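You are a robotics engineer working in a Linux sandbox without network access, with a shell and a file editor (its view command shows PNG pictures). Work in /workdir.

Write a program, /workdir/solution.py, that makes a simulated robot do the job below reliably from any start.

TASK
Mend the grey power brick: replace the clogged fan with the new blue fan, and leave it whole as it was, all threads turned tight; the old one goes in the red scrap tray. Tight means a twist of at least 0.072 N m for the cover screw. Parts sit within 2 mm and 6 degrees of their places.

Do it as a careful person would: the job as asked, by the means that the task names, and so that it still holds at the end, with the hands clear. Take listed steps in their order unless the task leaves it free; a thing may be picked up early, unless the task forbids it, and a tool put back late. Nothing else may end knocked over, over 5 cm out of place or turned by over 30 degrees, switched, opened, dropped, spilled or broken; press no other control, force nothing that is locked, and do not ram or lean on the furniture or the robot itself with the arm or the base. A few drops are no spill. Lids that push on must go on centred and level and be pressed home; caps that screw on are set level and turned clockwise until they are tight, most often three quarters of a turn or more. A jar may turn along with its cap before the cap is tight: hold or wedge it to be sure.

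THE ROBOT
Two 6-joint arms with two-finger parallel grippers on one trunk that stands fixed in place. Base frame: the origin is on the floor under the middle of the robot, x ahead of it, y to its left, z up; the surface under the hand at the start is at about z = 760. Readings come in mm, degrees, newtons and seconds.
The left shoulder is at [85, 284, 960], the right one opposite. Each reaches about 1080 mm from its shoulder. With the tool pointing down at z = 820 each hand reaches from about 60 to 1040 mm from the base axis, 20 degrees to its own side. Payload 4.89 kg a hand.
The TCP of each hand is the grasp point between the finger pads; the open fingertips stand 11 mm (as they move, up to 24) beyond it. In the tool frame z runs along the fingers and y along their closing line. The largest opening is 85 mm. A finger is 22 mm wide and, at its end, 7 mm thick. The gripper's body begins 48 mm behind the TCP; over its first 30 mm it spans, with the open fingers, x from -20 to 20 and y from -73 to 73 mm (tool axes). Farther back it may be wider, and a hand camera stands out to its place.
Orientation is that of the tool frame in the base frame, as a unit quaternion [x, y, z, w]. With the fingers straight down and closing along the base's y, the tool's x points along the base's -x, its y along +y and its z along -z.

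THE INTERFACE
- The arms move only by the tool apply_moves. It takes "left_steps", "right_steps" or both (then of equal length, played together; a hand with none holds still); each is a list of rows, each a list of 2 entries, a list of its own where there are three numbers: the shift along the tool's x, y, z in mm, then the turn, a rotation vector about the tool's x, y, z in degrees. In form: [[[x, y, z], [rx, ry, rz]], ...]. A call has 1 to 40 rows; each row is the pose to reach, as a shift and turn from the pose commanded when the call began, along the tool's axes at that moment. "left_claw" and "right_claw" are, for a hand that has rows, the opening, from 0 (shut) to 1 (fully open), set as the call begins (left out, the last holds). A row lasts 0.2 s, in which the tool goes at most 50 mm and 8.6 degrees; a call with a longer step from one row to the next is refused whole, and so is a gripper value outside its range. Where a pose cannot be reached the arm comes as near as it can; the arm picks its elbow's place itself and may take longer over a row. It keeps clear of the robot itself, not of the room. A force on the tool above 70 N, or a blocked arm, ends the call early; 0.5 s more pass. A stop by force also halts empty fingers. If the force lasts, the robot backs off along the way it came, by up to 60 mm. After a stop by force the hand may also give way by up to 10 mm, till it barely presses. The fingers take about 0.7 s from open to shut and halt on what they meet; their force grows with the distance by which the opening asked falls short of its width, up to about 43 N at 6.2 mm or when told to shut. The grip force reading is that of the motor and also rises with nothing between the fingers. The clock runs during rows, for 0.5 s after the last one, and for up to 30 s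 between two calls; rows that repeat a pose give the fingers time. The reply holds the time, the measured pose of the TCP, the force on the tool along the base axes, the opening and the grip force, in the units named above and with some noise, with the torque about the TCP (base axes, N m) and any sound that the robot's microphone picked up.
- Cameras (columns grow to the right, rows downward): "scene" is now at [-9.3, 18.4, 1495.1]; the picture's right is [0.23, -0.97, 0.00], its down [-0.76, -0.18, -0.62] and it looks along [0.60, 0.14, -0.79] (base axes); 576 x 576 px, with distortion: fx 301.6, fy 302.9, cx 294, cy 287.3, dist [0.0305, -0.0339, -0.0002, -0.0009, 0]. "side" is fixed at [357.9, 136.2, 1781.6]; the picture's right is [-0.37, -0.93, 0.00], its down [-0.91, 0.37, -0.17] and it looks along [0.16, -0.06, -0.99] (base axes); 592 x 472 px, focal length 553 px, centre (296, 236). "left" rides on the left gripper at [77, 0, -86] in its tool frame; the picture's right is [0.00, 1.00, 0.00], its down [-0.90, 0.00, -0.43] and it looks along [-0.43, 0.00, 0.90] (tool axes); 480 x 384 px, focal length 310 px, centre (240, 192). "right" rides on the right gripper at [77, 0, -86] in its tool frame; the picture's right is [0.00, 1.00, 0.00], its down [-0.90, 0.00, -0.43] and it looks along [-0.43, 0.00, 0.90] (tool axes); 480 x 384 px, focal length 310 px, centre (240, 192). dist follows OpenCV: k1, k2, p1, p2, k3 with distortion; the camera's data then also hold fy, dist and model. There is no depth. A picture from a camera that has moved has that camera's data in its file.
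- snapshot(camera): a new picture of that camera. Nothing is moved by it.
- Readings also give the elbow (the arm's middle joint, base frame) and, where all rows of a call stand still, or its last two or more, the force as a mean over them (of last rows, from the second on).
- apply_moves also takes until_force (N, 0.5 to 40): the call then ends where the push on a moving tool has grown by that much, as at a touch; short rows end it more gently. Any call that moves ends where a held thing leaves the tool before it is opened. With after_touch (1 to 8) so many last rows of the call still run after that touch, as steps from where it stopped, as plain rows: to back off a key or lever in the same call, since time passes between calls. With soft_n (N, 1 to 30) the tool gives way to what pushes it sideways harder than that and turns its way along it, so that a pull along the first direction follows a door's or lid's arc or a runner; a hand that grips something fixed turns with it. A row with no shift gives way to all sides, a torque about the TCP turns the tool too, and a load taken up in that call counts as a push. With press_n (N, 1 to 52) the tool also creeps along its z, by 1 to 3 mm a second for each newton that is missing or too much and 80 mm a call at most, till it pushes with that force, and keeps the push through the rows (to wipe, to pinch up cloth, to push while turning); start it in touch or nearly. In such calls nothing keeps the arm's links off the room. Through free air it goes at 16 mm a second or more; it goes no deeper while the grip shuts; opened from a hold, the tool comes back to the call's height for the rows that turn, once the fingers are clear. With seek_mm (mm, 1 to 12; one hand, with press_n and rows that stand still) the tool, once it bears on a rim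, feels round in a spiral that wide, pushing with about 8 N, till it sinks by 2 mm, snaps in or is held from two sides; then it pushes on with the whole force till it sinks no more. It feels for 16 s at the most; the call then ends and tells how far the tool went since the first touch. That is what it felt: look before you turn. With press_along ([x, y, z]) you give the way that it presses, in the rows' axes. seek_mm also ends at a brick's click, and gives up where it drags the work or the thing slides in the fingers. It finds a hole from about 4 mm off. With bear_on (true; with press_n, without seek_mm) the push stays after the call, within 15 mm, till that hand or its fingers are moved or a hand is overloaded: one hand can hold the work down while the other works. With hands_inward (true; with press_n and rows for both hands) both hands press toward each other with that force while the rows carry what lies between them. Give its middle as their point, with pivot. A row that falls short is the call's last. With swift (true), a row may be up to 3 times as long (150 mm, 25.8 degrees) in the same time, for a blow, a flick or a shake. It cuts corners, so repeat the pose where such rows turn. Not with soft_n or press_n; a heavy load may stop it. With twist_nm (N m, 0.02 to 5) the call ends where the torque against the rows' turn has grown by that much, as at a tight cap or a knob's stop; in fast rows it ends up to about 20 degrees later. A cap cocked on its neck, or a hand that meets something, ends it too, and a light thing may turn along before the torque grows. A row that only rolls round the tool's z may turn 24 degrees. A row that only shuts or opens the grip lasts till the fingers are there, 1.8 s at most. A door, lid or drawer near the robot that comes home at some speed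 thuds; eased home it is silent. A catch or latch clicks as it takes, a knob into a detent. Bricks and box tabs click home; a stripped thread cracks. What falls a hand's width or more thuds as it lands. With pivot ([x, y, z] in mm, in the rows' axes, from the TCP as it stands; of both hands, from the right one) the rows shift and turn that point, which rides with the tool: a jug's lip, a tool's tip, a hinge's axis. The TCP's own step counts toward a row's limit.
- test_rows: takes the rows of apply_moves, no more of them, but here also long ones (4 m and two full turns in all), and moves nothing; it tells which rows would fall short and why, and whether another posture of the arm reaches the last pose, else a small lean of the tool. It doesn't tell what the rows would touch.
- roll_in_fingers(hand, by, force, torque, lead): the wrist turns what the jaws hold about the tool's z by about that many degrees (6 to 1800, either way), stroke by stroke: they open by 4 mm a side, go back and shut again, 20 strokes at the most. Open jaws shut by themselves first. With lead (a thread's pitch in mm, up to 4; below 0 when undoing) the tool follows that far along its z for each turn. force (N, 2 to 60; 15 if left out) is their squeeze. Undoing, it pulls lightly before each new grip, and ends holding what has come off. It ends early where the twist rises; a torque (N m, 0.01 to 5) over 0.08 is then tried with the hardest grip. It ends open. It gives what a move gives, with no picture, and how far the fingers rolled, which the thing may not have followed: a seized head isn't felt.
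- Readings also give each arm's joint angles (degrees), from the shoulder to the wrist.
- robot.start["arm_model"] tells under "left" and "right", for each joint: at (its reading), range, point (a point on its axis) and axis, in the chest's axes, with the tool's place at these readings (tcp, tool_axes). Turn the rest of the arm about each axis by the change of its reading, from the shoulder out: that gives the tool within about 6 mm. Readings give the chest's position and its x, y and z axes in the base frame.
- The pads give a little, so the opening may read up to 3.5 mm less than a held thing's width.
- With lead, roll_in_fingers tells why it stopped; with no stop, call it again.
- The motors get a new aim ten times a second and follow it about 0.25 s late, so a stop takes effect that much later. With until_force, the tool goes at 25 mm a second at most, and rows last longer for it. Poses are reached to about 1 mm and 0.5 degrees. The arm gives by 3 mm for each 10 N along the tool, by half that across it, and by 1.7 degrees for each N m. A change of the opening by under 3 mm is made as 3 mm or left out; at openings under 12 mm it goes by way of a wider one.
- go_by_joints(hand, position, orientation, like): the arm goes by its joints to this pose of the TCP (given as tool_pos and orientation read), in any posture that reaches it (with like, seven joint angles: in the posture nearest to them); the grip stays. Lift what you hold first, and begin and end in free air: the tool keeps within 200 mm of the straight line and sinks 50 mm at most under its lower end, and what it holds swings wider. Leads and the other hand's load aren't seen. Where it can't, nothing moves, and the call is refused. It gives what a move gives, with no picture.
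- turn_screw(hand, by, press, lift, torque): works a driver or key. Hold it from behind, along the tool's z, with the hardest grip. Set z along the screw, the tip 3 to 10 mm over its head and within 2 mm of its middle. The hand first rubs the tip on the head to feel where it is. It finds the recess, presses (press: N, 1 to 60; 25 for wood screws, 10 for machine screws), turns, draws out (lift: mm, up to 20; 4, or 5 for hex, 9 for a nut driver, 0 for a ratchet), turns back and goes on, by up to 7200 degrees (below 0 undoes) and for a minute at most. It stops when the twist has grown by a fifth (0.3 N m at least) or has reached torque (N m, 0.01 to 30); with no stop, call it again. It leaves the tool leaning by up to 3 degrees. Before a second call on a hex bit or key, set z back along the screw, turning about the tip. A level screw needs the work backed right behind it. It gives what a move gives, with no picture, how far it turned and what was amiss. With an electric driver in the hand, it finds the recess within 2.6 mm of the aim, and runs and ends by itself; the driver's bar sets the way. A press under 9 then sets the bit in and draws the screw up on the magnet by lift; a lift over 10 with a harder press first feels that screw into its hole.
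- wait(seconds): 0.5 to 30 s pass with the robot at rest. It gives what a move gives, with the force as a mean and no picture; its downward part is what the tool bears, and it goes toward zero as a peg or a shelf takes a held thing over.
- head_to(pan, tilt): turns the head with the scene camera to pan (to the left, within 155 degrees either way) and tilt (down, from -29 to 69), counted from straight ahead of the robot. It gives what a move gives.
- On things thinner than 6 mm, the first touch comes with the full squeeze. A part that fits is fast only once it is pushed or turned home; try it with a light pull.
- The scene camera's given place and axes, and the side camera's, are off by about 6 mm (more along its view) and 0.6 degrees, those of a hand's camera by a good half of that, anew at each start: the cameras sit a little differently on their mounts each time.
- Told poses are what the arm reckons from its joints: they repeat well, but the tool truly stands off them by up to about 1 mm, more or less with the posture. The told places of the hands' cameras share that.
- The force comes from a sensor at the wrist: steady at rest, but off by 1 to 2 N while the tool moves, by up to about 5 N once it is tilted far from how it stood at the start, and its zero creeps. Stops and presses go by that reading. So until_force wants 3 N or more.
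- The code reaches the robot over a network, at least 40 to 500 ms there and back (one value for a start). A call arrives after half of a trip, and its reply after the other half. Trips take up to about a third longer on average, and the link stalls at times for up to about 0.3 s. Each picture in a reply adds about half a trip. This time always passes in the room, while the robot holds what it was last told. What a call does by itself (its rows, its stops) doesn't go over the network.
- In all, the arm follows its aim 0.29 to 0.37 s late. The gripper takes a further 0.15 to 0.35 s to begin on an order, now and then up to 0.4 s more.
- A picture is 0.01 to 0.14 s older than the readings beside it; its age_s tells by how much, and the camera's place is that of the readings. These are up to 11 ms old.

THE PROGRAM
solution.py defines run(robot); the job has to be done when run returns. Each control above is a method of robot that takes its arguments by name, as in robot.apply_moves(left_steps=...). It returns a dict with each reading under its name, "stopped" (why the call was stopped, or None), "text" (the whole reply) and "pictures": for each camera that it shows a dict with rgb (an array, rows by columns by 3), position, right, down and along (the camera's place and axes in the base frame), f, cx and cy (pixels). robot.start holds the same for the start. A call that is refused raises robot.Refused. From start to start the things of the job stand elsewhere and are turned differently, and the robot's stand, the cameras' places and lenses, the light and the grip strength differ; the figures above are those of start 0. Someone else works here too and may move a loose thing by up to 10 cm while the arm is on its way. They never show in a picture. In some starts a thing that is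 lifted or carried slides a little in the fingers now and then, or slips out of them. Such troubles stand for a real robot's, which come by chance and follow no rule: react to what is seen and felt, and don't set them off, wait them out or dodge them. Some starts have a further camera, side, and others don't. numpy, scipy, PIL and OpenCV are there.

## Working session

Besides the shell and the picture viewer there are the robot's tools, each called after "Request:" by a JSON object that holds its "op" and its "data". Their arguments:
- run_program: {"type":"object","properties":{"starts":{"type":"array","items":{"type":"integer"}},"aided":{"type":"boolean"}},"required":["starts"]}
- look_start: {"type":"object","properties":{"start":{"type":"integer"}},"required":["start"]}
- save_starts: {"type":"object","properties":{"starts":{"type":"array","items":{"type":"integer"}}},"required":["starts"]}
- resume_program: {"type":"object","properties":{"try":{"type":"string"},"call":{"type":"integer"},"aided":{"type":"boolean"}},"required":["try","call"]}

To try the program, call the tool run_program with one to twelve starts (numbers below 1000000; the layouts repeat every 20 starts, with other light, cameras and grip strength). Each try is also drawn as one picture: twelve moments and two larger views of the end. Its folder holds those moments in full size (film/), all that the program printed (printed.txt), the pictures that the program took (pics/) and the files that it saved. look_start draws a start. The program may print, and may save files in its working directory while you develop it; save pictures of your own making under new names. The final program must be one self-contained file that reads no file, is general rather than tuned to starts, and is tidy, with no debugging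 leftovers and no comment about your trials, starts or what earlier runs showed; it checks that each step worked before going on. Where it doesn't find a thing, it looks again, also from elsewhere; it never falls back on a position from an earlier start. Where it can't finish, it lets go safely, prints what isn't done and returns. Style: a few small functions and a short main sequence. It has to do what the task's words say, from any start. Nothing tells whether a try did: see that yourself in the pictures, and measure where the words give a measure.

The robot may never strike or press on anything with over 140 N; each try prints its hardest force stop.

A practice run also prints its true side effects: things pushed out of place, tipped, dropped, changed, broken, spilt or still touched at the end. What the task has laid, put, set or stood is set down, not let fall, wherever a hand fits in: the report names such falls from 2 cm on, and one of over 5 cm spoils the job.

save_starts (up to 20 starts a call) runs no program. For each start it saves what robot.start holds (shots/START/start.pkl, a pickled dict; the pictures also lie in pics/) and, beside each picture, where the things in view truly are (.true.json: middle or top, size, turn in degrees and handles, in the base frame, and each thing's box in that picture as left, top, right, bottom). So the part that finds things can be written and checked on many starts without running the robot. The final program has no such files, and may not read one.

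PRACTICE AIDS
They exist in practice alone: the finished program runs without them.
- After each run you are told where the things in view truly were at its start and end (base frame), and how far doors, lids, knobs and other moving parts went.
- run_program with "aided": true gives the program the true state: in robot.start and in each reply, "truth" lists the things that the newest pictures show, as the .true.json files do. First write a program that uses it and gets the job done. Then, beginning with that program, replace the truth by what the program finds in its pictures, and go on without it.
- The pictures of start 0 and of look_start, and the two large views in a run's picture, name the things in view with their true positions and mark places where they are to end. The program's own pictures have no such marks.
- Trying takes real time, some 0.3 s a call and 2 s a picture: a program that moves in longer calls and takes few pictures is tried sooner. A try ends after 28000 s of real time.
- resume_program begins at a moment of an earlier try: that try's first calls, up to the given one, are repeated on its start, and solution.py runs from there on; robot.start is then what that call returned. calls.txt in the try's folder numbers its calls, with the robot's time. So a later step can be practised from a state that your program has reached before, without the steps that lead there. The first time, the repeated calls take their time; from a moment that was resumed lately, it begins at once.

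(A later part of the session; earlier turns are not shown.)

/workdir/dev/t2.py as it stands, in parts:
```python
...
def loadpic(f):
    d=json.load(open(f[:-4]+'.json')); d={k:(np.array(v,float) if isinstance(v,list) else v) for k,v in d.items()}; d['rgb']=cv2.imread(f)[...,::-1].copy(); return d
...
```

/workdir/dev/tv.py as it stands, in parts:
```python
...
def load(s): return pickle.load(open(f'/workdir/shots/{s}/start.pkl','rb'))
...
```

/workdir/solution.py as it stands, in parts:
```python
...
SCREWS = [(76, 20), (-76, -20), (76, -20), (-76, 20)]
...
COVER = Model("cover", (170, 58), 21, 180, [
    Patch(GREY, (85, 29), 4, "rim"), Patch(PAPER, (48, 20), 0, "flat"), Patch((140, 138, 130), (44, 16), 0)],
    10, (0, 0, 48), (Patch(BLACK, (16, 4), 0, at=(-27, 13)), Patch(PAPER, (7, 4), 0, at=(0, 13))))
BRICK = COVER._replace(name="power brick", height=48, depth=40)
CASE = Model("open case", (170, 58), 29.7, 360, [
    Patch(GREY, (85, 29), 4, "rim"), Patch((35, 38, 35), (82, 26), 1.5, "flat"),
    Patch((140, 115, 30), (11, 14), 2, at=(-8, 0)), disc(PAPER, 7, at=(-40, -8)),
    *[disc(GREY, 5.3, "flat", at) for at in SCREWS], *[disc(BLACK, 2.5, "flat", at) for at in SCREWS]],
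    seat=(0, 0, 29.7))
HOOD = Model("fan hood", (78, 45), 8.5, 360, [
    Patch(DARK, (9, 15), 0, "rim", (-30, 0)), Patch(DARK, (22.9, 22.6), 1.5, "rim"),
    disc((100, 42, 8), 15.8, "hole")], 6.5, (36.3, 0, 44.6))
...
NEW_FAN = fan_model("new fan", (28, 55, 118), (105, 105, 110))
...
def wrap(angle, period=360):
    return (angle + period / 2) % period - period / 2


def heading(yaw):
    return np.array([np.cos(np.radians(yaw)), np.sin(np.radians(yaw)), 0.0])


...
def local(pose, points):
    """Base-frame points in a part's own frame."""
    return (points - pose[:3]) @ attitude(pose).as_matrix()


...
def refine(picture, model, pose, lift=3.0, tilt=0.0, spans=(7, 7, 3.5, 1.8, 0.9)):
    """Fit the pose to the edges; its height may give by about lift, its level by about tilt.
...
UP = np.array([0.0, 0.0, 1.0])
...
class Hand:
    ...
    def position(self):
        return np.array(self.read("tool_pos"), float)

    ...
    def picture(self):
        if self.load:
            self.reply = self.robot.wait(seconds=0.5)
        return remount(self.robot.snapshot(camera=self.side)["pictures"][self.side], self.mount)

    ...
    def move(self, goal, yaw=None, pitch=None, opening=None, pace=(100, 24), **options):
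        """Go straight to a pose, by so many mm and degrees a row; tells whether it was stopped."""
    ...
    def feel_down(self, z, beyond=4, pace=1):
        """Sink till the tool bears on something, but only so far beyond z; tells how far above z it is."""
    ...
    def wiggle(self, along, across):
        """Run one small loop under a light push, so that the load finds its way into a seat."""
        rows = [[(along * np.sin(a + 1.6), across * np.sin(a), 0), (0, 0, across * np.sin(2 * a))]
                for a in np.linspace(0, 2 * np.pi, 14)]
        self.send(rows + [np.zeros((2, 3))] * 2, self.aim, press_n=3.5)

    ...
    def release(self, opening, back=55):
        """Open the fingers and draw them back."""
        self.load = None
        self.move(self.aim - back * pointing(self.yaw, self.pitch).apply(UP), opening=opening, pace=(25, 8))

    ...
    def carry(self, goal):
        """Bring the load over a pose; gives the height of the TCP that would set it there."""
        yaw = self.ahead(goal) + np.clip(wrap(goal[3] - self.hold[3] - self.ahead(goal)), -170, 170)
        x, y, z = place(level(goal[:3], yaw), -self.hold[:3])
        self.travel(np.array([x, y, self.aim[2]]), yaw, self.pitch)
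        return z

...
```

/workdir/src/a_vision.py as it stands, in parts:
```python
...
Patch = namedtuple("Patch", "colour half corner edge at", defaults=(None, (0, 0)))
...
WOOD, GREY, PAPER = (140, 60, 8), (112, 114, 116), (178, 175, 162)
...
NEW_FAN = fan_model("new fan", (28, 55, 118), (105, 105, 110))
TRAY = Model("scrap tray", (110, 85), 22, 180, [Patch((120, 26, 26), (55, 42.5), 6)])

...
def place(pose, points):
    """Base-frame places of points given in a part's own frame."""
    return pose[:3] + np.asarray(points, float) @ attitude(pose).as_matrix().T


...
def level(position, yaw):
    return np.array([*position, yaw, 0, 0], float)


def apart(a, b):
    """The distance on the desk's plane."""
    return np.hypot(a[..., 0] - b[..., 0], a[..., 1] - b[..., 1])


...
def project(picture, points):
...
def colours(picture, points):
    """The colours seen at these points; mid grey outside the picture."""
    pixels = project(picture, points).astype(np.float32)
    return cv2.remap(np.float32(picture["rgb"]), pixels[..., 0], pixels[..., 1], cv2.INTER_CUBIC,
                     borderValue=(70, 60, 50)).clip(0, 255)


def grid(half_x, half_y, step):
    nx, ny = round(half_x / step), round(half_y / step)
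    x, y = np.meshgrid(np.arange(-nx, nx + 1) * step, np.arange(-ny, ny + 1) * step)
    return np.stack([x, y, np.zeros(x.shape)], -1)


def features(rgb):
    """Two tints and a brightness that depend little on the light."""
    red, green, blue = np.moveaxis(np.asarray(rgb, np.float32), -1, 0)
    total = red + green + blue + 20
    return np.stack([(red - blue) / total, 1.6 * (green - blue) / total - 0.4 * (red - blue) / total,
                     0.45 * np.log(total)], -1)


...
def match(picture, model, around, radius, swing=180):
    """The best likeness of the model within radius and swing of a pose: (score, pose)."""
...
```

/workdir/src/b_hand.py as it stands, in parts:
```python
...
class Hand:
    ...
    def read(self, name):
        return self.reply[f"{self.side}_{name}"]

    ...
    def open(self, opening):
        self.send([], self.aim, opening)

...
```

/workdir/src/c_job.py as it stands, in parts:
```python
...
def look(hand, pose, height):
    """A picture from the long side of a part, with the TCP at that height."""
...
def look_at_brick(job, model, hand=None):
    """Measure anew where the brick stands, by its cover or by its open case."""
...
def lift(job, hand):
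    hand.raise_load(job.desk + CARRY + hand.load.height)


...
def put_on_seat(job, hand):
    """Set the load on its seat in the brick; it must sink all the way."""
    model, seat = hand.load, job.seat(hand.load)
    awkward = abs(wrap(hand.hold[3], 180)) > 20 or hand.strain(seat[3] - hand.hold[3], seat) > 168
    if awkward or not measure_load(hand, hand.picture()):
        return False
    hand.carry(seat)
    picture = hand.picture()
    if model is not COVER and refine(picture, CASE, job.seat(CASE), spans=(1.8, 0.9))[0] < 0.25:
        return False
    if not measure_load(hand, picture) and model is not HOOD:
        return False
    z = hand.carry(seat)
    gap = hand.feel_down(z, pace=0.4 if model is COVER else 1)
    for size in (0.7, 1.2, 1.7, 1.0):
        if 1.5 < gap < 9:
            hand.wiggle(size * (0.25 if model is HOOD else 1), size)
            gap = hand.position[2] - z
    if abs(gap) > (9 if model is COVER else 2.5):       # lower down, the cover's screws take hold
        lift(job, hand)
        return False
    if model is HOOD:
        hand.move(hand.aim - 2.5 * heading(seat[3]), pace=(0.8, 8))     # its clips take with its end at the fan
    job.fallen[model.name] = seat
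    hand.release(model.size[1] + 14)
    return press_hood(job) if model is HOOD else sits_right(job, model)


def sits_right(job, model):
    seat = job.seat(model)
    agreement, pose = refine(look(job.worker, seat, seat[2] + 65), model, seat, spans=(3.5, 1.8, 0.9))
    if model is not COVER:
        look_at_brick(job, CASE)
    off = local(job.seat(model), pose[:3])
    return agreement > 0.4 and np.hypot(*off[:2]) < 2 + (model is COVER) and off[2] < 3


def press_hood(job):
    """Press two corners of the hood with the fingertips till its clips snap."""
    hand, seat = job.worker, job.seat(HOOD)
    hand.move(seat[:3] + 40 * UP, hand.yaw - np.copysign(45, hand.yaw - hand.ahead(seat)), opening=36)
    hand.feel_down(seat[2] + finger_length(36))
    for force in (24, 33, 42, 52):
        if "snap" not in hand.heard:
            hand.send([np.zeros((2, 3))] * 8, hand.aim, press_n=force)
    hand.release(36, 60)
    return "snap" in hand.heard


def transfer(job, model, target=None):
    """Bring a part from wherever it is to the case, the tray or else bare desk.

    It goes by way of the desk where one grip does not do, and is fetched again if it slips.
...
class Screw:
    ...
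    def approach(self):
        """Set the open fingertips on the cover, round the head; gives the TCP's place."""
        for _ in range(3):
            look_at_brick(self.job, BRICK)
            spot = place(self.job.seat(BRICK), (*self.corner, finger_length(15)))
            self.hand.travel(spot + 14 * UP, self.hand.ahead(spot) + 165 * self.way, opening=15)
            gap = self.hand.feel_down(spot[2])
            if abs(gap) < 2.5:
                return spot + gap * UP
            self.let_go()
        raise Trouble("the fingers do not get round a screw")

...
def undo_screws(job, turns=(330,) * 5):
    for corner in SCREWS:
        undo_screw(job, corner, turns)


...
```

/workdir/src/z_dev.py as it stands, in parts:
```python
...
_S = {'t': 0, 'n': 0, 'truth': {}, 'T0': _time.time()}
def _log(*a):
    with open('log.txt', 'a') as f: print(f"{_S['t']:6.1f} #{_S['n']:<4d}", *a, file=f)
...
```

```bash
cd /workdir && cat src/z_dev.py; cat dev/build.sh; cat dev/cov.sh; cat dev/lg.sh; cat dev/sum.py; cat dev/exp1.py; cat dev/x_cov.py
```

```text
# ---- DEV ----
import os as _os, time as _time, pickle as _pickle, traceback as _tb
np.set_printoptions(precision=2, suppress=True, linewidth=200)
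_S = {'t': 0, 'n': 0, 'truth': {}, 'T0': _time.time()}
def _log(*a):
    with open('log.txt', 'a') as f: print(f"{_S['t']:6.1f} #{_S['n']:<4d}", *a, file=f)
class _Robot:
    def __init__(s, r): s.r, s.start, s.Refused = r, r.start, r.Refused
    def __getattr__(s, name):
        def call(**kw):
            r = getattr(s.r, name)(**kw); _S['n'] += 1
            _S['t'] = r.get('time_s', _S['t'])
            if r.get('truth'): _S['truth'] = r['truth']
            if name == 'snapshot': _log('    pic', kw['camera'], sorted(_os.listdir('pics'))[-1] if _os.path.isdir('pics') else '')
            if name == 'apply_moves':
                d = 'left' if 'left_steps' in kw else 'right'
                _log('    mv', d[0], len(kw[d + '_steps']), {k: round(v, 3) for k, v in kw.items() if 'steps' not in k} or '', r[d + '_tool_pos'], 'j7', r[d + '_joint angles'][6], 'F', r[d + '_contact_force'], 'Tz', r[d + '_torque'][2], 'op', r[d + '_opening'], 'gf', r[d + '_grasp_force'], r.get('heard', ''), (r['stopped'] or '')[:110])
            return r
        return call
def _f(v):
    if isinstance(v, Model): return v.name
    if isinstance(v, Hand): return v.side
    if isinstance(v, (Job, dict, Screw)) or callable(v): return ''
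    if isinstance(v, (tuple, list)): return '(' + ' '.join(filter(None, map(_f, v))) + ')'
    if isinstance(v, float): return f'{v:.2f}'
    return str(v)
def _wrap(fn, pre=''):
    def w(*a, **k):
        if _S.get('quiet'): return fn(*a, **k)
        _S['quiet'] = fn.__name__ in ('match_askew', 'calibrate')
        try: r = fn(*a, **k); _S['quiet'] = False
        except Exception as e:
            _log(pre + fn.__name__, _f(a), 'RAISED', repr(e)); raise
        _log(pre + fn.__name__, _f(a), k or '', '->', _f(r)); return r
    w.__name__ = fn.__name__
    return w
for _n in ('match', 'refine', 'calibrate', 'read_way_round', 'learn_mount'): globals()[_n] = _wrap(globals()[_n], '  ')
for _n in ('locate', 'search', 'free_spot', 'pick_up', 'take_out', 'rescue', 'drag_clear', 'match_askew', 'put_aside', 'put_in_tray', 'measure_load', 'put_on_seat', 'sits_right', 'press_hood', 'shift_brick', 'comes_up', 'stands_twist', 'undo_screw', 'tighten_screw'):
    if _n in globals(): globals()[_n] = _wrap(globals()[_n])
Screw.comes_up = _wrap(Screw.comes_up)
for _n in ('carry', 'grip', 'feel_down', 'wiggle'): setattr(Hand, _n, _wrap(getattr(Hand, _n)))
def _truth():
    return ' | '.join(f"{t['name'][-9:]} {t['centre']} {t['yaw']} {t['tilt']}" for t in _S['truth'] if 'yaw' in t and 'centre' in t and any(k in t['name'] for k in ('cover', 'brick', 'fan', 'hood', 'duct', 'tray')))
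def _screw(hand):
    T = _S['truth']; b = [t for t in T if t['name'] == 'grey power brick']; sc = [t for t in T if t['name'] == 'cover screw']
    if not b or not sc: return None
    t = min(sc, key=lambda t: apart(np.array(t['centre']), hand.position)); return wrap(t['yaw'] - b[0]['yaw']), b[0]['yaw']
_stroke = Screw.stroke
def _stroke2(self, by, *a, **k):
    hand = self.hand
    if not hasattr(self, 'catch'): self.catch = _screw(hand)
    r = _stroke(self, by, *a, **k); n = _screw(hand)
    if n and self.catch: _log('SCREW' if self.way > 0 else 'UNDO', by, k, r, 'turned', round(165 - hand.read('joint angles')[6] * hand.sign), 'past', wrap(self.catch[0] - n[0]), 'brick', n[1], 'Tz', hand.read('torque')[2], 'gf', hand.read('grasp_force'), 'z', round(hand.position[2] - self.spot[2], 1), hand.reply.get('heard', ''))
    return r
Screw.stroke = _stroke2
def _save(job, name):
    d = {k: v for k, v in job.__dict__.items() if k not in ('robot', 'hands', 'worker', 'map')}
    d['_worker'] = job.worker and job.worker.side; d['_mounts'] = [h.mount for h in job.hands]
    d['_map'] = job.map and job.map.__dict__; d['_start'] = {k: v for k, v in job.robot.start.items() if k != 'truth'}
    _pickle.dump(d, open(f'state_{name}.pkl', 'wb'))
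    if job.map: cv2.imwrite(f'map_{name}.png', np.uint8(job.map.bare[::-1]) * 255)
EXP = None
def run(robot):
    if EXP: exec(open(EXP).read(), globals())
    robot = _Robot(robot); steps = list(STEPS)
    if RESUME:
        import glob as _g
        now = robot.wait(seconds=0.5); c = []
        for f in _g.glob('/workdir/runs/' + RESUME[0] + '/log.txt'):
            c += [(abs(now['time_s'] - 0.8 - float(l.split()[0])), f) for l in open(f) if '===== ' + RESUME[1] in l]
        print('resume', min(c)); d = _pickle.load(open(min(c)[1][:-7] + f'state_{RESUME[1]}.pkl', 'rb')); robot.start = d.pop('_start')
    job = Job(robot)
    if RESUME:
        for h, m in zip(job.hands, d.pop('_mounts')): h.mount, h.reply = m, now; h.aim = h.position
        job.worker = job.hands[d.pop('_worker') == 'right']; job.map = DeskMap([], np.zeros(3)); job.map.__dict__ = d.pop('_map'); job.__dict__.update(d)
        steps = steps[[s.__name__ for s in steps].index(RESUME[1]):]
    try:
        for step in steps:
            if step.__name__ == UNTIL: break
            _save(job, step.__name__); _log('=====', step.__name__, f"real {_time.time() - _S['T0']:.0f}", _truth())
            step(job)
        print('done', _S['t'], f"real {_time.time() - _S['T0']:.0f}")
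    except Exception as e:
        print('FAILED in', step.__name__, _S['t'], repr(e)[:200]); _log(_tb.format_exc())
    clear_hands(job); _log('===== end', _truth())
#!/bin/bash
# build.sh final | dev [UNTIL] [RESUME-tuple]
cd /workdir; cat src/a_vision.py src/b_hand.py src/c_job.py > solution.py
if [ "$1" = dev ]; then cat src/z_dev.py >> solution.py; echo "UNTIL='$2'; RESUME=${3:-None}" >> solution.py; fi
python -m pyflakes solution.py 2>/dev/null; python -c "import ast;ast.parse(open('solution.py').read())"; wc -l solution.py
#!/bin/bash
# first seating of the cover in a run
t=$(awk '/===== close_up/{c=1} c&&/pick_up \(cover.*-> (left|right)/{print $1; exit}' /workdir/runs/$1/log.txt)
W=150 /workdir/dev/lg.sh $1 $(python -c "print($t+2)") $(python -c "print($t+${2:-36})") all | grep -E "press_n: 3|feel_down|until_force: 4|sits_right|refine .cover.*\{spans|measure_load|put_on_seat|carry" | sed -E 's/j7 [-0-9.]+ //; s/op [0-9.]+ gf [0-9.]+//; s/force on the tool.*//'
#!/bin/bash
# lg.sh run_start t0 t1 [all]
awk -v a=$2 -v b=$3 '$1+0>=a && $1+0<=b' /workdir/runs/$1/log.txt | { if [ -z "$4" ]; then grep -vE '    mv|    pic|  match|  refine|UNDO|SCREW'; else grep -vE '  match'; fi; } | sed -E "s/ +/ /g; s/ 0\. 0\. \]/]/g; s/ -?0\. -?0\. \]/]/g; s/stopped in row/STOP/; s/\((left|right) hand\): the//; s/'//g; s/(left|right)_claw/claw/" | cut -c1-${W:-170}
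import sys,glob,re
for f in sorted(glob.glob(f'runs/{int(sys.argv[1]):03d}_*/log.txt'),key=lambda f:int(f.split('start')[1].split('/')[0])):
    L=open(f).read().split('\n'); heads=[(l.split()[3][:6],float(l.split()[0])) for l in L if '=====' in l]
    past=[]; last=None
    for l in L:
        if ' SCREW ' in l: last=re.search(r'past (\S+)',l)[1][:-2]+('!' if ' True ' in l else '')
        if 'tighten_screw ' in l: past.append(last)
    gf=max([float(x) for x in re.findall(r'gf (\S+)',' '.join(L))] or [0])
    odd=[l[:7].strip()+':'+l.split()[2]+('('+l.split('(')[1][:9].strip()+')') for l in L if re.search(r'RAISED|rescue|drag_clear|(put_on_seat|sits_right|press_hood|put_in_tray|grip|learn_mount) .*False$|(locate|take_out|pick_up) .*None$',l) and '(' in l]
    print(f.split('/')[1],'gf',gf,'t',heads[-1][1],'past',past,'wig',sum('wiggle' in l for l in L),'crack' if 'crack' in ' '.join(L) else '','thud' if 'thud' in ' '.join(L) else '',' '.join(odd))
def tighten_screw2(job, corner):
    screw = Screw(job, corner, 1)
    for _ in range(4):
        screw.stroke(330, 24, gap=1.3, twist_nm=0.07)
    screw.stroke(85, 3, twist_nm=0.05)
    for tw in (0.03,0.04,0.05,0.06,0.07,0.08,0.09,0.1,0.11,0.12,0.13,0.14,0.15,0.16,0.18): screw.stroke(20, 1, twist_nm=tw)
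    screw.let_go()
def tighten_screws(job):
    for corner in SCREWS[:3]: tighten_screw(job, corner)
    tighten_screw2(job, SCREWS[3])
STEPS[-2] = tighten_screws

np.set_printoptions(precision=1, suppress=True, linewidth=200)
def run(robot):
    hand = Hand(robot, 'left'); now = robot.wait(seconds=0.5); hand.reply = now; hand.aim = hand.position
    def truth():
        r = robot.snapshot(camera='left'); T = r.get('truth', [])
        b = [t for t in T if t['name'] == 'grey power brick'][0]; B = level([*b['centre'][:2], 760], b['yaw'])
        print(hand.position[2], hand.force, ' '.join('(%.0f %.0f %.0f t%d)' % (*local(B, np.array(t['centre'])), t['tilt']) for t in T if t['name'] in ('brick cover', 'cover screw')), hand.heard)
    truth()
    for k in range(6):
        hand.move(hand.aim - 0.9 * UP, pace=(0.45, 8)); truth()
        if hand.force > 6: break
    hand.release(72, 60); truth()
```

```bash
cd /workdir && ls runs | tail -30; for s in 10 11 12; do echo == $s; dev/cov.sh 045_start$s 30; done; grep -h "=====" runs/045_start1[0-6]/log.txt | cut -c1-60 | grep close_up
```

```text
038_start2
038_start3
038_start4
038_start5
038_start6
038_start7
038_start8
038_start9
039_start2
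040_start4
041_start4
042_start4
043_start4
044_start2
045_start10
045_start11
045_start12
045_start13
045_start14
045_start15
045_start16
045_start18
045_start20
045_start21
045_start37
045_start39
046_start10
047_start10
048_start14
049_start16
== 10
 484.2 #244 carry (left [670.47 63.24 807.92 212.34]) -> 816.61
 485.3 #246 measure_load (left) -> True
 486.5 #247 carry (left [670.47 63.24 807.92 212.34]) -> 816.50
 490.2 #249 mv l 25 {until_force: 4} [670.1, 62.8, 820.5] F [-1.0, 0.7, 0.7] Tz -0.01  STOP 8  
 490.2 #249 feel_down (left 816.50) {pace: 0.4} -> 4.00
 494.2 #250 mv l 16 {press_n: 3.5} [669.6, 62.9, 818.5] F [-0.5, 0.2, 4.7] Tz -0.12  
 498.2 #251 mv l 16 {press_n: 3.5} [669.6, 62.9, 818.4] F [-0.4, 0.9, 5.6] Tz -0.24  
 502.2 #252 mv l 16 {press_n: 3.5} [669.4, 62.3, 818.4] F [0.1, 0.5, 3.1] Tz -0.04  
 506.2 #253 mv l 16 {press_n: 3.5} [669.6, 62.9, 818.4] F [-0.3, -1.2, 2.9] Tz -0.08  
 510.5 #256 refine (cover [670.47 63.24 807.92 212.34]) {spans: (3.5, 1.8, 0.9)} -> (0.76 [670.77 63.85 811.31 212.68])
 510.5 #256 sits_right (cover) -> False
 510.5 #256 put_on_seat (left) -> False
== 11
 491.0 #243 carry (left [790.81 51.03 808.62 215.71]) -> 817.34
 492.1 #245 measure_load (left) -> True
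 493.5 #246 carry (left [790.81 51.03 808.62 215.71]) -> 817.50
 500.0 #248 mv l 26 {until_force: 4} [791.2, 51.0, 817.9] F [0.3, -0.1, 0.5] Tz 0.0  STOP 21  
 500.0 #248 feel_down (left 817.50) {pace: 0.4} -> 0.40
 504.5 #251 refine (cover [790.81 51.03 808.62 215.71]) {spans: (3.5, 1.8, 0.9)} -> (0.95 [790.9 50.56 808.59 215.87])
 504.5 #251 sits_right (cover) -> True
 504.5 #251 put_on_seat (left) -> True
 514.2 #256 mv l 11 {until_force: 4} [741.6, -9.8, 833.1] F [-0.8, 0.4, 3.2] Tz 0.02  STOP 10  
 514.2 #256 feel_down (left 832.83) -> 0.27
== 12
 538.2 #244 carry (left [788.51 150.44 808.52 220.72]) -> 817.34
 539.6 #246 measure_load (left) -> True
 541.3 #247 carry (left [788.51 150.44 808.52 220.72]) -> 817.73
 546.8 #249 mv l 26 {until_force: 4} [787.2, 151.4, 820.7] F [-0.1, -0.1, 0.4] Tz 0.0  STOP 15  
 546.8 #249 feel_down (left 817.73) {pace: 0.4} -> 2.97
 550.9 #250 mv l 16 {press_n: 3.5} [788.0, 151.7, 819.4] F [1.4, -0.1, 1.1] Tz 0.09  
 555.1 #251 mv l 16 {press_n: 3.5} [788.2, 151.4, 818.9] F [-0.7, 0.1, 4.4] Tz -0.14  
 559.9 #254 refine (cover [788.51 150.44 808.52 220.72]) {spans: (3.5, 1.8, 0.9)} -> (0.80 [789.03 150.25 808.69 220.95])
 559.9 #254 sits_right (cover) -> True
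 559.9 #254 put_on_seat (left) -> True
 426.8 #209  ===== close_up real 636 wer brick [670.0, 64.0,
 431.5 #206  ===== close_up real 628 wer brick [789.0, 50.0,
 475.8 #209  ===== close_up real 690 wer brick [786.0, 150.0
 508.2 #265  ===== close_up real 709 wer brick [851.0, 192.0
 415.3 #206  ===== close_up real 635 wer brick [706.0, 52.0,
 439.1 #226  ===== close_up real 659 wer brick [621.0, 99.0,
 443.5 #206  ===== close_up real 632 wer brick [770.0, 107.0
```

```bash
cd /workdir && W=200 awk '$1+0>=360 && $1+0<=420' runs/045_start18/log.txt | grep -vE "    mv" | sed -E 's/ +/ /g' | cut -c1-200 | head -50; grep -h "match (scrap" runs/045_start*/log.txt | sed -E 's/.*-> \(([0-9.-]+).*/\1/' | tr '\n' ' '; cat dev/t2.py | head -30; cat dev/mk.py
```

```text
 361.6 #176 carry (left [ 528.89 -101.74 774.42 56.57 0. 0. ]) RAISED Slipped(array([569.27, -62.78, 816.37, 81.86, 0. , 0. ]))
 361.6 #176 put_in_tray (left) RAISED Slipped(array([569.27, -62.78, 816.37, 81.86, 0. , 0. ]))
 364.7 #178 pic left 215_left.png
 364.7 #178 match_askew (clogged fan [569.27 -62.78 770.42 81.86 0. 0. ]) -> (0.71 [589.47 -43.77 770.74 96.01 1.09 0.08])
 364.7 #178 rescue (clogged fan) -> None
 367.6 #180 pic left 217_left.png
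 367.6 #180 match (scrap tray [ 528.89 -101.74 782.42 -33.75 0. 0. ] 135) -> (0.52 [ 528.89 -101.74 782.42 -33.75 0. 0. ])
 367.6 #180 locate (left scrap tray [ 528.89 -101.74 782.42 -33.75 0. 0. ]) -> [ 528.89 -101.74 782.42 -33.75 0. 0. ]
 369.9 #182 pic left 219_left.png
 369.9 #182 match (clogged fan [589.47 -43.77 770.42 96.01 0. 0. ] 30 180) -> (0.83 [589.47 -43.77 770.42 96.01 0. 0. ])
 369.9 #182 refine (clogged fan [589.47 -43.77 770.42 96.01 0. 0. ]) -> (0.78 [589.32 -43.65 770.17 96.16 0. 0. ])
 369.9 #182 locate (left clogged fan [589.47 -43.77 770.42 96.01 0. 0. ]) -> [589.32 -43.65 770.42 96.16 0. 0. ]
 377.4 #185 grip (left clogged fan [589.32 -43.65 770.42 96.16 0. 0. ] 96.16) -> True
 379.1 #186 pick_up (clogged fan left [ 528.89 -101.74 782.42 -33.75 0. 0. ]) -> left
 383.7 #187 carry (left [ 528.89 -101.74 774.42 -123.75 0. 0. ]) -> 787.90
 388.7 #189 feel_down (left 787.90) -> 0.30
 392.9 #192 pic left 230_left.png
 392.9 #192 match (scrap tray [ 528.89 -101.74 782.42 -33.75 0. 0. ] 135) -> (0.40 [ 528.89 -101.74 782.42 -33.75 0. 0. ])
 392.9 #192 locate (left scrap tray [ 528.89 -101.74 782.42 -33.75 0. 0. ]) -> None
 392.9 #192 match (scrap tray [500. 0. 782.42 0. 0. 0. ] 750) -> (0.69 [526.03 -99.83 782.42 -33.75 0. 0. ])
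 395.0 #194 pic left 232_left.png
 395.0 #194 match (scrap tray [526.03 -99.83 782.42 -33.75 0. 0. ] 135) -> (0.40 [ 528.88 -101.73 782.42 -33.75 0. 0. ])
 395.0 #194 locate (left scrap tray [526.03 -99.83 782.42 -33.75 0. 0. ]) {'unsure': True} -> None
 395.0 #194 match (scrap tray [500. 0. 782.42 0. 0. 0. ] 750) -> (0.17 [642.69 154.19 782.42 67.5 0. 0. ])
 399.4 #197 pic left 235_left.png
 399.4 #197 match (scrap tray [500. 0. 782.42 0. 0. 0. ] 750) -> (0.40 [ 528.54 -100.64 782.42 -33.16 0. 0. ])
 399.4 #198 pic scene 236_scene.png
 399.4 #198 match (scrap tray [500. 0. 782.42 0. 0. 0. ] 750) -> (0.44 [526.03 -99.83 782.42 -33.75 0. 0. ])
 409.9 #203 pic right 241_right.png
 409.9 #203 match (scrap tray [500. 0. 782.42 0. 0. 0. ] 750) -> (0.16 [636.97 153.96 782.42 42.63 0. 0. ])
 409.9 #204 pic scene 242_scene.png
 409.9 #204 match (scrap tray [500. 0. 782.42 0. 0. 0. ] 750) -> (0.45 [526.03 -99.83 782.42 -33.75 0. 0. ])
0.67 0.57 0.43 0.61 0.58 0.43 0.73 0.64 0.47 0.54 0.57 0.56 0.44 0.76 0.73 0.50 0.67 0.63 0.46 0.57 0.54 0.42 0.69 0.53 0.52 0.40 0.69 0.40 0.17 0.40 0.44 0.16 0.45 0.20 0.45 0.14 0.45 0.11 0.44 0.18 0.45 0.64 0.61 0.46 0.55 0.63 0.45 0.61 0.64 0.64 0.47 0.62 0.66 0.49 import sys,time; sys.path.insert(0,'dev'); sys.path.insert(0,'src')
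from a_vision import *
import json,glob,pickle
np.set_printoptions(precision=2,suppress=True,linewidth=160)
def loadpic(f):
    d=json.load(open(f[:-4]+'.json')); d={k:(np.array(v,float) if isinstance(v,list) else v) for k,v in d.items()}; d['rgb']=cv2.imread(f)[...,::-1].copy(); return d
def P(run,n,cam='left'): return loadpic(glob.glob(f'runs/{run:03d}_*/pics/{n:03d}_{cam}.png')[0])
def draw(pic,model,pose,sc=3):
    im=cv2.resize(pic['rgb'][...,::-1],None,fx=sc,fy=sc,interpolation=cv2.INTER_CUBIC)
    for u in project(pic,place(pose,outline(model)[0])): cv2.circle(im,tuple(np.int32((u+.5)*sc)),1,(0,255,0),-1)
    for u in trace(pic,model,pose,0.9)[1]: cv2.circle(im,tuple(np.int32((u+.5)*sc)),1,(255,0,255),-1)
    return im
if __name__=='__main__':
    pics=[P(16,n) for n in (263,265,267,269,271,274)]
    t=time.time(); m,pose,ag=calibrate(pics,NEW_FAN,np.array([681,106,770,23,0,0.])); print(m,pose,ag,time.time()-t)
    for p in pics: print(*refine(remount(p,m),NEW_FAN,pose,lift=5))
    print('cover')
    for n,c,z in ((358,(761,214),808),(360,(761,214),808),(329,(561,-20),781),(331,(561,-20),781),(336,(561,-20),781)):
        p=remount(P(20,n),m); s,q=match(p,COVER,np.array([*c,z,-130,0,0.]),30,2); print(n,s,q,*refine(p,COVER,q),*refine(p,COVER,q,lift=5))
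    print('case')
    for r,n in ((20,325),(20,327),(15,229),(15,251),(15,253),(15,255)):
        p=remount(P(r,n),m); s,q=match(p,CASE,np.array([761,214,787,-130,0,0.]),30,2); print(n,s,q,*refine(p,CASE,q),*refine(p,CASE,q,lift=5))
    print('hood')
    for r,n in ((15,227),(15,246),(17,292),(17,297),(17,299)):
        p=remount(P(r,n),m); s,q=match(p,HOOD,np.array([853,334,769,-130,0,0.]),30,1.5); print(n,s,q,*refine(p,HOOD,q),*refine(p,HOOD,q,lift=5))
    np.save('/tmp/m0.npy',m)
import sys,cv2,numpy as np,glob
# usage: mk.py out scale cols files...
out,sc,cols=sys.argv[1],float(sys.argv[2]),int(sys.argv[3])
ims=[]
for f in sys.argv[4:]:
    crop=None
    if '@' in f: f,c=f.split('@'); crop=list(map(int,c.split(',')))
    im=cv2.imread(f)
    if crop: im=im[crop[1]:crop[3],crop[0]:crop[2]]
    im=cv2.resize(im,None,fx=sc,fy=sc,interpolation=cv2.INTER_CUBIC if sc>1 else cv2.INTER_AREA)
    cv2.putText(im,f.split('/')[-1][:-4],(3,14),0,0.5,(0,255,255),1); ims.append(im)
H=max(i.shape[0] for i in ims);W=max(i.shape[1] for i in ims)
rows=(len(ims)+cols-1)//cols
M=np.zeros((rows*H,cols*W,3),np.uint8)
for k,i in enumerate(ims): M[k//cols*H:k//cols*H+i.shape[0],k%cols*W:k%cols*W+i.shape[1]]=i
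cv2.imwrite(out,M)
```

```bash
cd /workdir && python dev/mk.py dev/a.png 1.3 2 runs/045_start18/pics/217_left.png runs/045_start18/pics/230_left.png runs/045_start18/pics/219_left.png runs/045_start18/pics/235_left.png; ls runs/045_start18/pics | sed -n 1,10p
```

```text
000_left.json
000_left.png
000_right.json
000_right.png
000_scene.json
000_scene.png
000_side.json
000_side.png
006_left.json
006_left.png
```

View /workdir/dev/a.png

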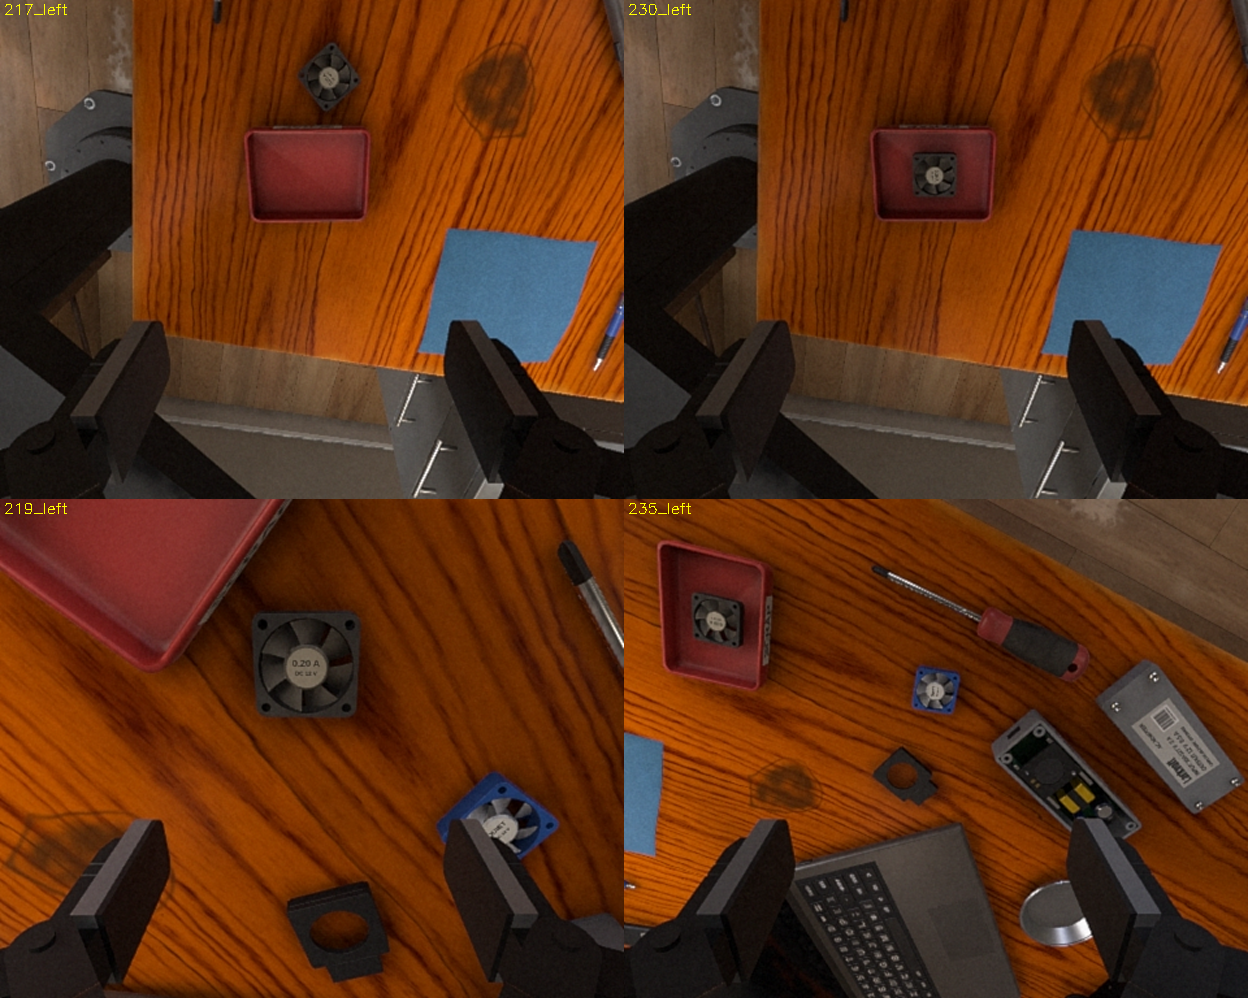

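```bash
cd /workdir && cat > dev/t15.py <<'EOF'
import sys; sys.path.insert(0,'dev')
from t2 import *
import re
S=[]
for f in sorted(glob.glob('runs/045_*/log.txt')+glob.glob('runs/038_*/log.txt')):
    L=open(f).read().split('\n'); full=False
    for i,l in enumerate(L):
        if 'carry' in l and '774' in l and 'RAISED' not in l: full=True
        if 'match (scrap tray' in l and '] 135)' in l:
            name=[x for x in L[i-3:i] if ' pic ' in x][-1].split()[-1]
            p=np.array(re.findall(r'\[([^\]]*)\]',l)[-1].split(),float)
            S.append((f.split('/')[1],loadpic(f[:-7]+'pics/'+name),p))
print(len(S))
ims=[]
for n,pic,p in S:
    c=colours(pic,place(p,grid(75,60,1))); ims.append(c)
    ring=colours(pic,place(p,np.array([[(x,y,0) for x in (-40,-30,30,40) for y in (-25,0,25)]]))).mean((0,1)); wood=np.median(colours(pic,place(p,np.array([[(x,y,0) for x in range(-60,61,5) for y in (-55,55)]]))),(0,1))
    print(n,ring.round(),wood.round(),features(ring).round(2),features(wood).round(2))
ims=ims[:60]; ims+= [ims[0]*0]*(-len(ims)%10)
cv2.imwrite('dev/a.png',np.vstack([np.hstack(ims[i:i+10]) for i in range(0,len(ims),10)])[...,::-1])
pickle.dump(S,open('/tmp/tray.pkl','wb'))
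print(features([120,26,26]),features(WOOD))
EOF
python dev/t15.py | awk 'NR%4==1'
```

```text
46
038_start3 [82. 26. 23.] [98. 39.  0.] [ 0.4  -0.13  2.26] [0.62 0.15 2.28]
038_start4 [80. 25. 23.] [107.  44.   1.] [ 0.39 -0.14  2.25] [0.62 0.16 2.32]
038_start6 [74. 24. 22.] [98. 41.  1.] [ 0.38 -0.12  2.22] [0.61 0.16 2.28]
038_start8 [73. 25. 25.] [81. 34.  1.] [ 0.34 -0.13  2.24] [0.6  0.15 2.21]
045_start10 [66. 21. 19.] [87. 36.  1.] [ 0.37 -0.12  2.18] [0.59 0.14 2.24]
045_start12 [70. 20. 17.] [97. 37.  0.] [ 0.42 -0.12  2.18] [0.62 0.13 2.27]
045_start14 [90. 28. 24.] [106.  44.   1.] [ 0.41 -0.13  2.29] [0.61 0.16 2.31]
045_start16 [91. 32. 31.] [115.  51.   0.] [ 0.34 -0.13  2.32] [0.61 0.19 2.35]
045_start18 [85. 30. 27.] [101.  41.   1.] [ 0.36 -0.11  2.29] [0.62 0.15 2.29]
045_start21 [68. 21. 20.] [86. 36.  0.] [ 0.37 -0.13  2.19] [0.6  0.16 2.23]
045_start37 [80. 27. 25.] [102.  45.   2.] [ 0.36 -0.12  2.26] [0.59 0.17 2.31][ WARN:0@0.913] global loadsave.cpp:1063 imwrite_ Unsupported depth image for selected encoder is fallbacked to CV_8U.
```

View /workdir/dev/a.png

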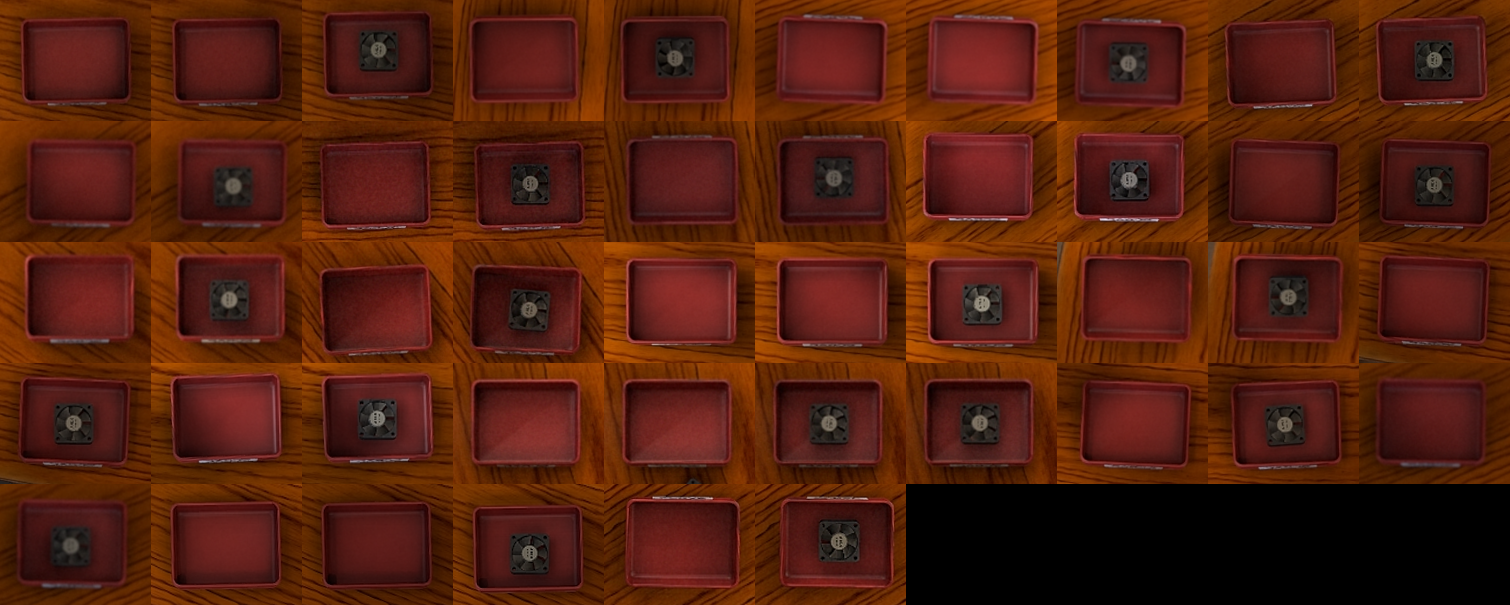

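```bash
cd /workdir && ls shots | head -50 | tr '\n' ' '; ls shots/0 shots/0/pics 2>/dev/null; cat > dev/t16.py <<'EOF'
import sys; sys.path.insert(0,'dev')
from t2 import *
S=pickle.load(open('/tmp/tray.pkl','rb'))
full=np.array([colours(pic,place(p,grid(12,12,1)))[...,0].mean()/colours(pic,place(p,grid(12,12,1)))[...,1].mean()<1.6 for n,pic,p in S])
for col in ((120,26,26),(115,34,31),(105,32,29),(118,37,34)):
    T=TRAY._replace(patches=[Patch(col,(55,42.5),6)])
    F=T._replace(patches=T.patches+[Patch((60,55,50),(19,19),3)])
    a=np.array([[match(pic,m,p,135)[0] for m in (T,F)] for n,pic,p in S])
    print(col,'empty pics',a[~full].min(0),a[~full].max(0),'full pics',a[full].min(0),a[full].max(0),'diff',(a[:,1]-a[:,0])[~full].max(),(a[:,1]-a[:,0])[full].min())
EOF
python dev/t16.py
```

```text
0 1 10 11 12 13 14 15 16 17 18 19 2 3 4 5 6 7 8 9 shots/0:
pics
start.pkl

shots/0/pics:
000_left.json
000_left.png
000_left.true.json
000_right.json
000_right.png
000_right.true.json
000_scene.json
000_scene.png
000_scene.true.json
000_side.json
000_side.png
000_side.true.json
(120, 26, 26) empty pics [0.52 0.46] [0.73 0.59] full pics [0.4  0.67] [0.5 0.8] diff -0.04667472839355469 0.24601739645004272
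(115, 34, 31) empty pics [0.6  0.48] [0.82 0.63] full pics [0.51 0.72] [0.62 0.85] diff -0.08708804845809937 0.20937681198120117
(105, 32, 29) empty pics [0.59 0.47] [0.81 0.63] full pics [0.53 0.73] [0.64 0.85] diff -0.07705515623092651 0.1940898299217224
(118, 37, 34) empty pics [0.63 0.48] [0.83 0.63] full pics [0.53 0.72] [0.64 0.85] diff -0.10052847862243652 0.19395530223846436
```

```bash
cd /workdir && sed -i 's/Patch((120, 26, 26), (55, 42.5), 6)/Patch((118, 37, 34), (55, 42.5), 6)/' src/a_vision.py && cat > dev/t17.py <<'EOF'
import sys; sys.path.insert(0,'dev')
from t2 import *
import a_vision
for s in range(20):
    pic=loadpic(f'shots/{s}/pics/000_scene.png'); T=json.load(open(f'shots/{s}/pics/000_scene.true.json'))
    T=T if isinstance(T,list) else T.get('things',T)
    t=[x for x in T if 'tray' in x['name']]
    c=np.array(t[0].get('centre',t[0].get('top'))) if t else None
    out=[]
    for col in ((120,26,26),(118,37,34)):
        M=TRAY._replace(patches=[Patch(col,(55,42.5),6)]); p=dict(pic,rgb=pic['rgb'].copy())
        for _ in range(2):
            sc,pose=match(p,M,level([500,0,782],0),750); out.append(f"{sc:.2f}@{apart(pose,c) if t else -1:.0f}")
            cv2.fillConvexPoly(p["rgb"], cv2.convexHull(np.int32(project(p, place(pose, grid(66,51, 4))).reshape(-1, 2))), WOOD)
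    print(s,*out)
EOF
python dev/t17.py
```

```text
0 0.66@3 0.19@331 0.75@7 0.26@335
1 0.59@6 0.20@254 0.63@8 0.28@253
2 0.55@19 0.19@373 0.54@19 0.28@370
3 0.72@25 0.21@284 0.83@25 0.28@287
4 0.47@11 0.22@259 0.53@5 0.31@261
5 0.64@6 0.16@168 0.67@3 0.24@501
6 0.54@2 0.15@346 0.62@7 0.22@564
7 0.64@6 0.16@225 0.71@3 0.23@219
8 0.61@8 0.17@105 0.67@8 0.24@109
9 0.57@7 0.19@406 0.61@8 0.27@402
10 0.67@14 0.21@244 0.71@14 0.29@244
11 0.61@15 0.19@288 0.65@15 0.26@288
12 0.73@8 0.17@319 0.74@8 0.25@323
13 0.54@29 0.23@258 0.55@29 0.31@258
14 0.76@7 0.14@319 0.77@7 0.21@319
15 0.67@8 0.21@352 0.72@11 0.28@352
16 0.57@4 0.20@321 0.56@5 0.27@321
17 0.56@35 0.19@254 0.54@31 0.28@254
18 0.69@3 0.17@281 0.65@3 0.25@281
19 0.60@9 0.17@884 0.62@7 0.31@884
```

```bash
cd /workdir && python - <<'EOF'
s=open('src/c_job.py').read()
a=s.index("    z = hand.carry(seat)\n    gap = hand.feel_down(z, pace=0.4")
b=s.index("def press_hood(job)")
s=s[:a]+'''    z = hand.carry(seat)
    if not (lower_cover(hand, z) if model is COVER else work_in(hand, z)):
        lift(job, hand)
        return False
    if model is HOOD:
        hand.move(hand.aim - 2.5 * heading(seat[3]), pace=(0.8, 8))     # its clips take with its end at the fan
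    job.fallen[model.name] = seat
    hand.release(model.size[1] + 14)
    return {NEW_FAN.name: fan_sits, HOOD.name: press_hood, COVER.name: cover_sits}[model.name](job)


def work_in(hand, z):
    """Feel the load into its seat; tells whether it has sunk to that height."""
    gap = hand.feel_down(z)
    for size in (0.7, 1.2, 1.7, 1.0):
        if 1.5 < gap < 9:
            hand.wiggle(size * (0.25 if hand.load is HOOD else 1), size)
            gap = hand.position[2] - z
    return abs(gap) < 2.5


def lower_cover(hand, z):
    """Bring the cover's screws to their threads; tells whether nothing was in the way."""
    return hand.feel_down(z + 6.5, beyond=0) < 2.5


def fan_sits(job):
    seat = job.seat(NEW_FAN)
    agreement, pose = refine(look(job.worker, seat, seat[2] + 65), NEW_FAN, seat, spans=(3.5, 1.8, 0.9))
    look_at_brick(job, CASE)
    off = local(job.seat(NEW_FAN), pose[:3])
    return agreement > 0.4 and np.hypot(*off[:2]) < 2 and off[2] < 3


def cover_sits(job):
    """See whether all corners of the cover are down; if not, free its screws so that it can come off."""
    look_at_brick(job, BRICK)
    seat = job.seat(COVER)
    agreement, pose = refine(job.worker.picture(), COVER, seat, tilt=3, spans=(3.5, 1.8, 0.9))
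    if agreement > 0.4 and max(place(pose, (*corner, 0))[2] for corner in SCREWS) < seat[2] + 1.5:
        return True
    undo_screws(job, turns=(150,))
    return False


'''+s[b:]
s=s.replace("            if abs(gap) < 2.5:\n                return spot + gap * UP","            if -2.5 < gap < 5:\n                return spot + gap * UP")
open('src/c_job.py','w').write(s)
s=open('src/z_dev.py').read()
s=s.replace("'sits_right', ","'fan_sits', 'cover_sits', 'lower_cover', 'work_in', ")
open('src/z_dev.py','w').write(s)
EOF
cat > dev/exp2.py <<'EOF'
_V = {'k': 0}
_rng = np.random.default_rng()
def _cov():
    T = _S['truth']; b = [t for t in T if t['name'] == 'grey power brick']
    if not b: return 'no truth'
    B = level([*b[0]['centre'][:2], 760], b[0]['yaw'])
    return str(b[0]['centre']) + str(b[0]['yaw']) + ' '.join('(%.0f %.0f %.0f t%d)' % (*local(B, np.array(t['centre'])), t['tilt']) for t in T if t['name'] in ('brick cover', 'cover screw'))
def lower_cover(hand, z):
    v = VARIANTS[_V['k'] % len(VARIANTS)]; a = _rng.uniform(0, 360); r = OFFSET
    hand.move(np.array([*hand.aim[:2], z + 9]) + r * heading(a), pace=(5, 8), until_force=8)
    _log('PRE', _cov())
    if v == 'A': hand.move(np.array([*hand.aim[:2], z + 6.5]))
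    if v == 'B': hand.move(np.array([*hand.aim[:2], z + 1]), pace=(10, 8))
    if v == 'C': hand.move(np.array([*hand.aim[:2], z + 1]), pace=(1.5, 8))
    _V['txt'] = f"{v} off {r} dir {wrap(a - hand.yaw, 180):.0f} gap {hand.position[2] - z:.1f} F {hand.force - hand.tare:.1f}"
    return True
def cover_sits(job):
    before = job.brick.copy()
    look_at_brick(job, BRICK)
    seat = job.seat(COVER)
    agreement, pose = refine(job.worker.picture(), COVER, seat, tilt=3, spans=(3.5, 1.8, 0.9))
    h = np.array([place(pose, (*corner, 0))[2] - seat[2] for corner in SCREWS])
    _log('RESULT', _V['txt'], 'h', h.round(1), 'kick', round(apart(before, job.brick), 1), round(wrap(before[3] - job.brick[3]), 1), _cov())
    if agreement > 0.4 and h.max() < 1.5: return True
    undo_screws(job, turns=(150,))
    job.worker.picture(); _log('AFTER-UNDO', _cov())
    return False
def cycles(job):
    for k in range(CYCLES):
        _V['k'] = k
        transfer(job, COVER)
        transfer(job, COVER, CASE)
        if k < CYCLES - 1: undo_screws(job, turns=(150,))
        if _S['t'] > 1300: break
STEPS = [survey, make_room, get_bearings, undo_screws, cycles]
EOF
dev/build.sh dev && echo "EXP='/workdir/dev/exp2.py'; VARIANTS='AB'; OFFSET=0.7; CYCLES=6" >> solution.py
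```

```text
1220 solution.py
```

```bash
cd /workdir; tail -3 solution.py; ls runs | tail -4
```

```text
    clear_hands(job); _log('===== end', _truth())
UNTIL=''; RESUME=None
EXP='/workdir/dev/exp2.py'; VARIANTS='AB'; OFFSET=0.7; CYCLES=6
046_start10
047_start10
048_start14
049_start16
```

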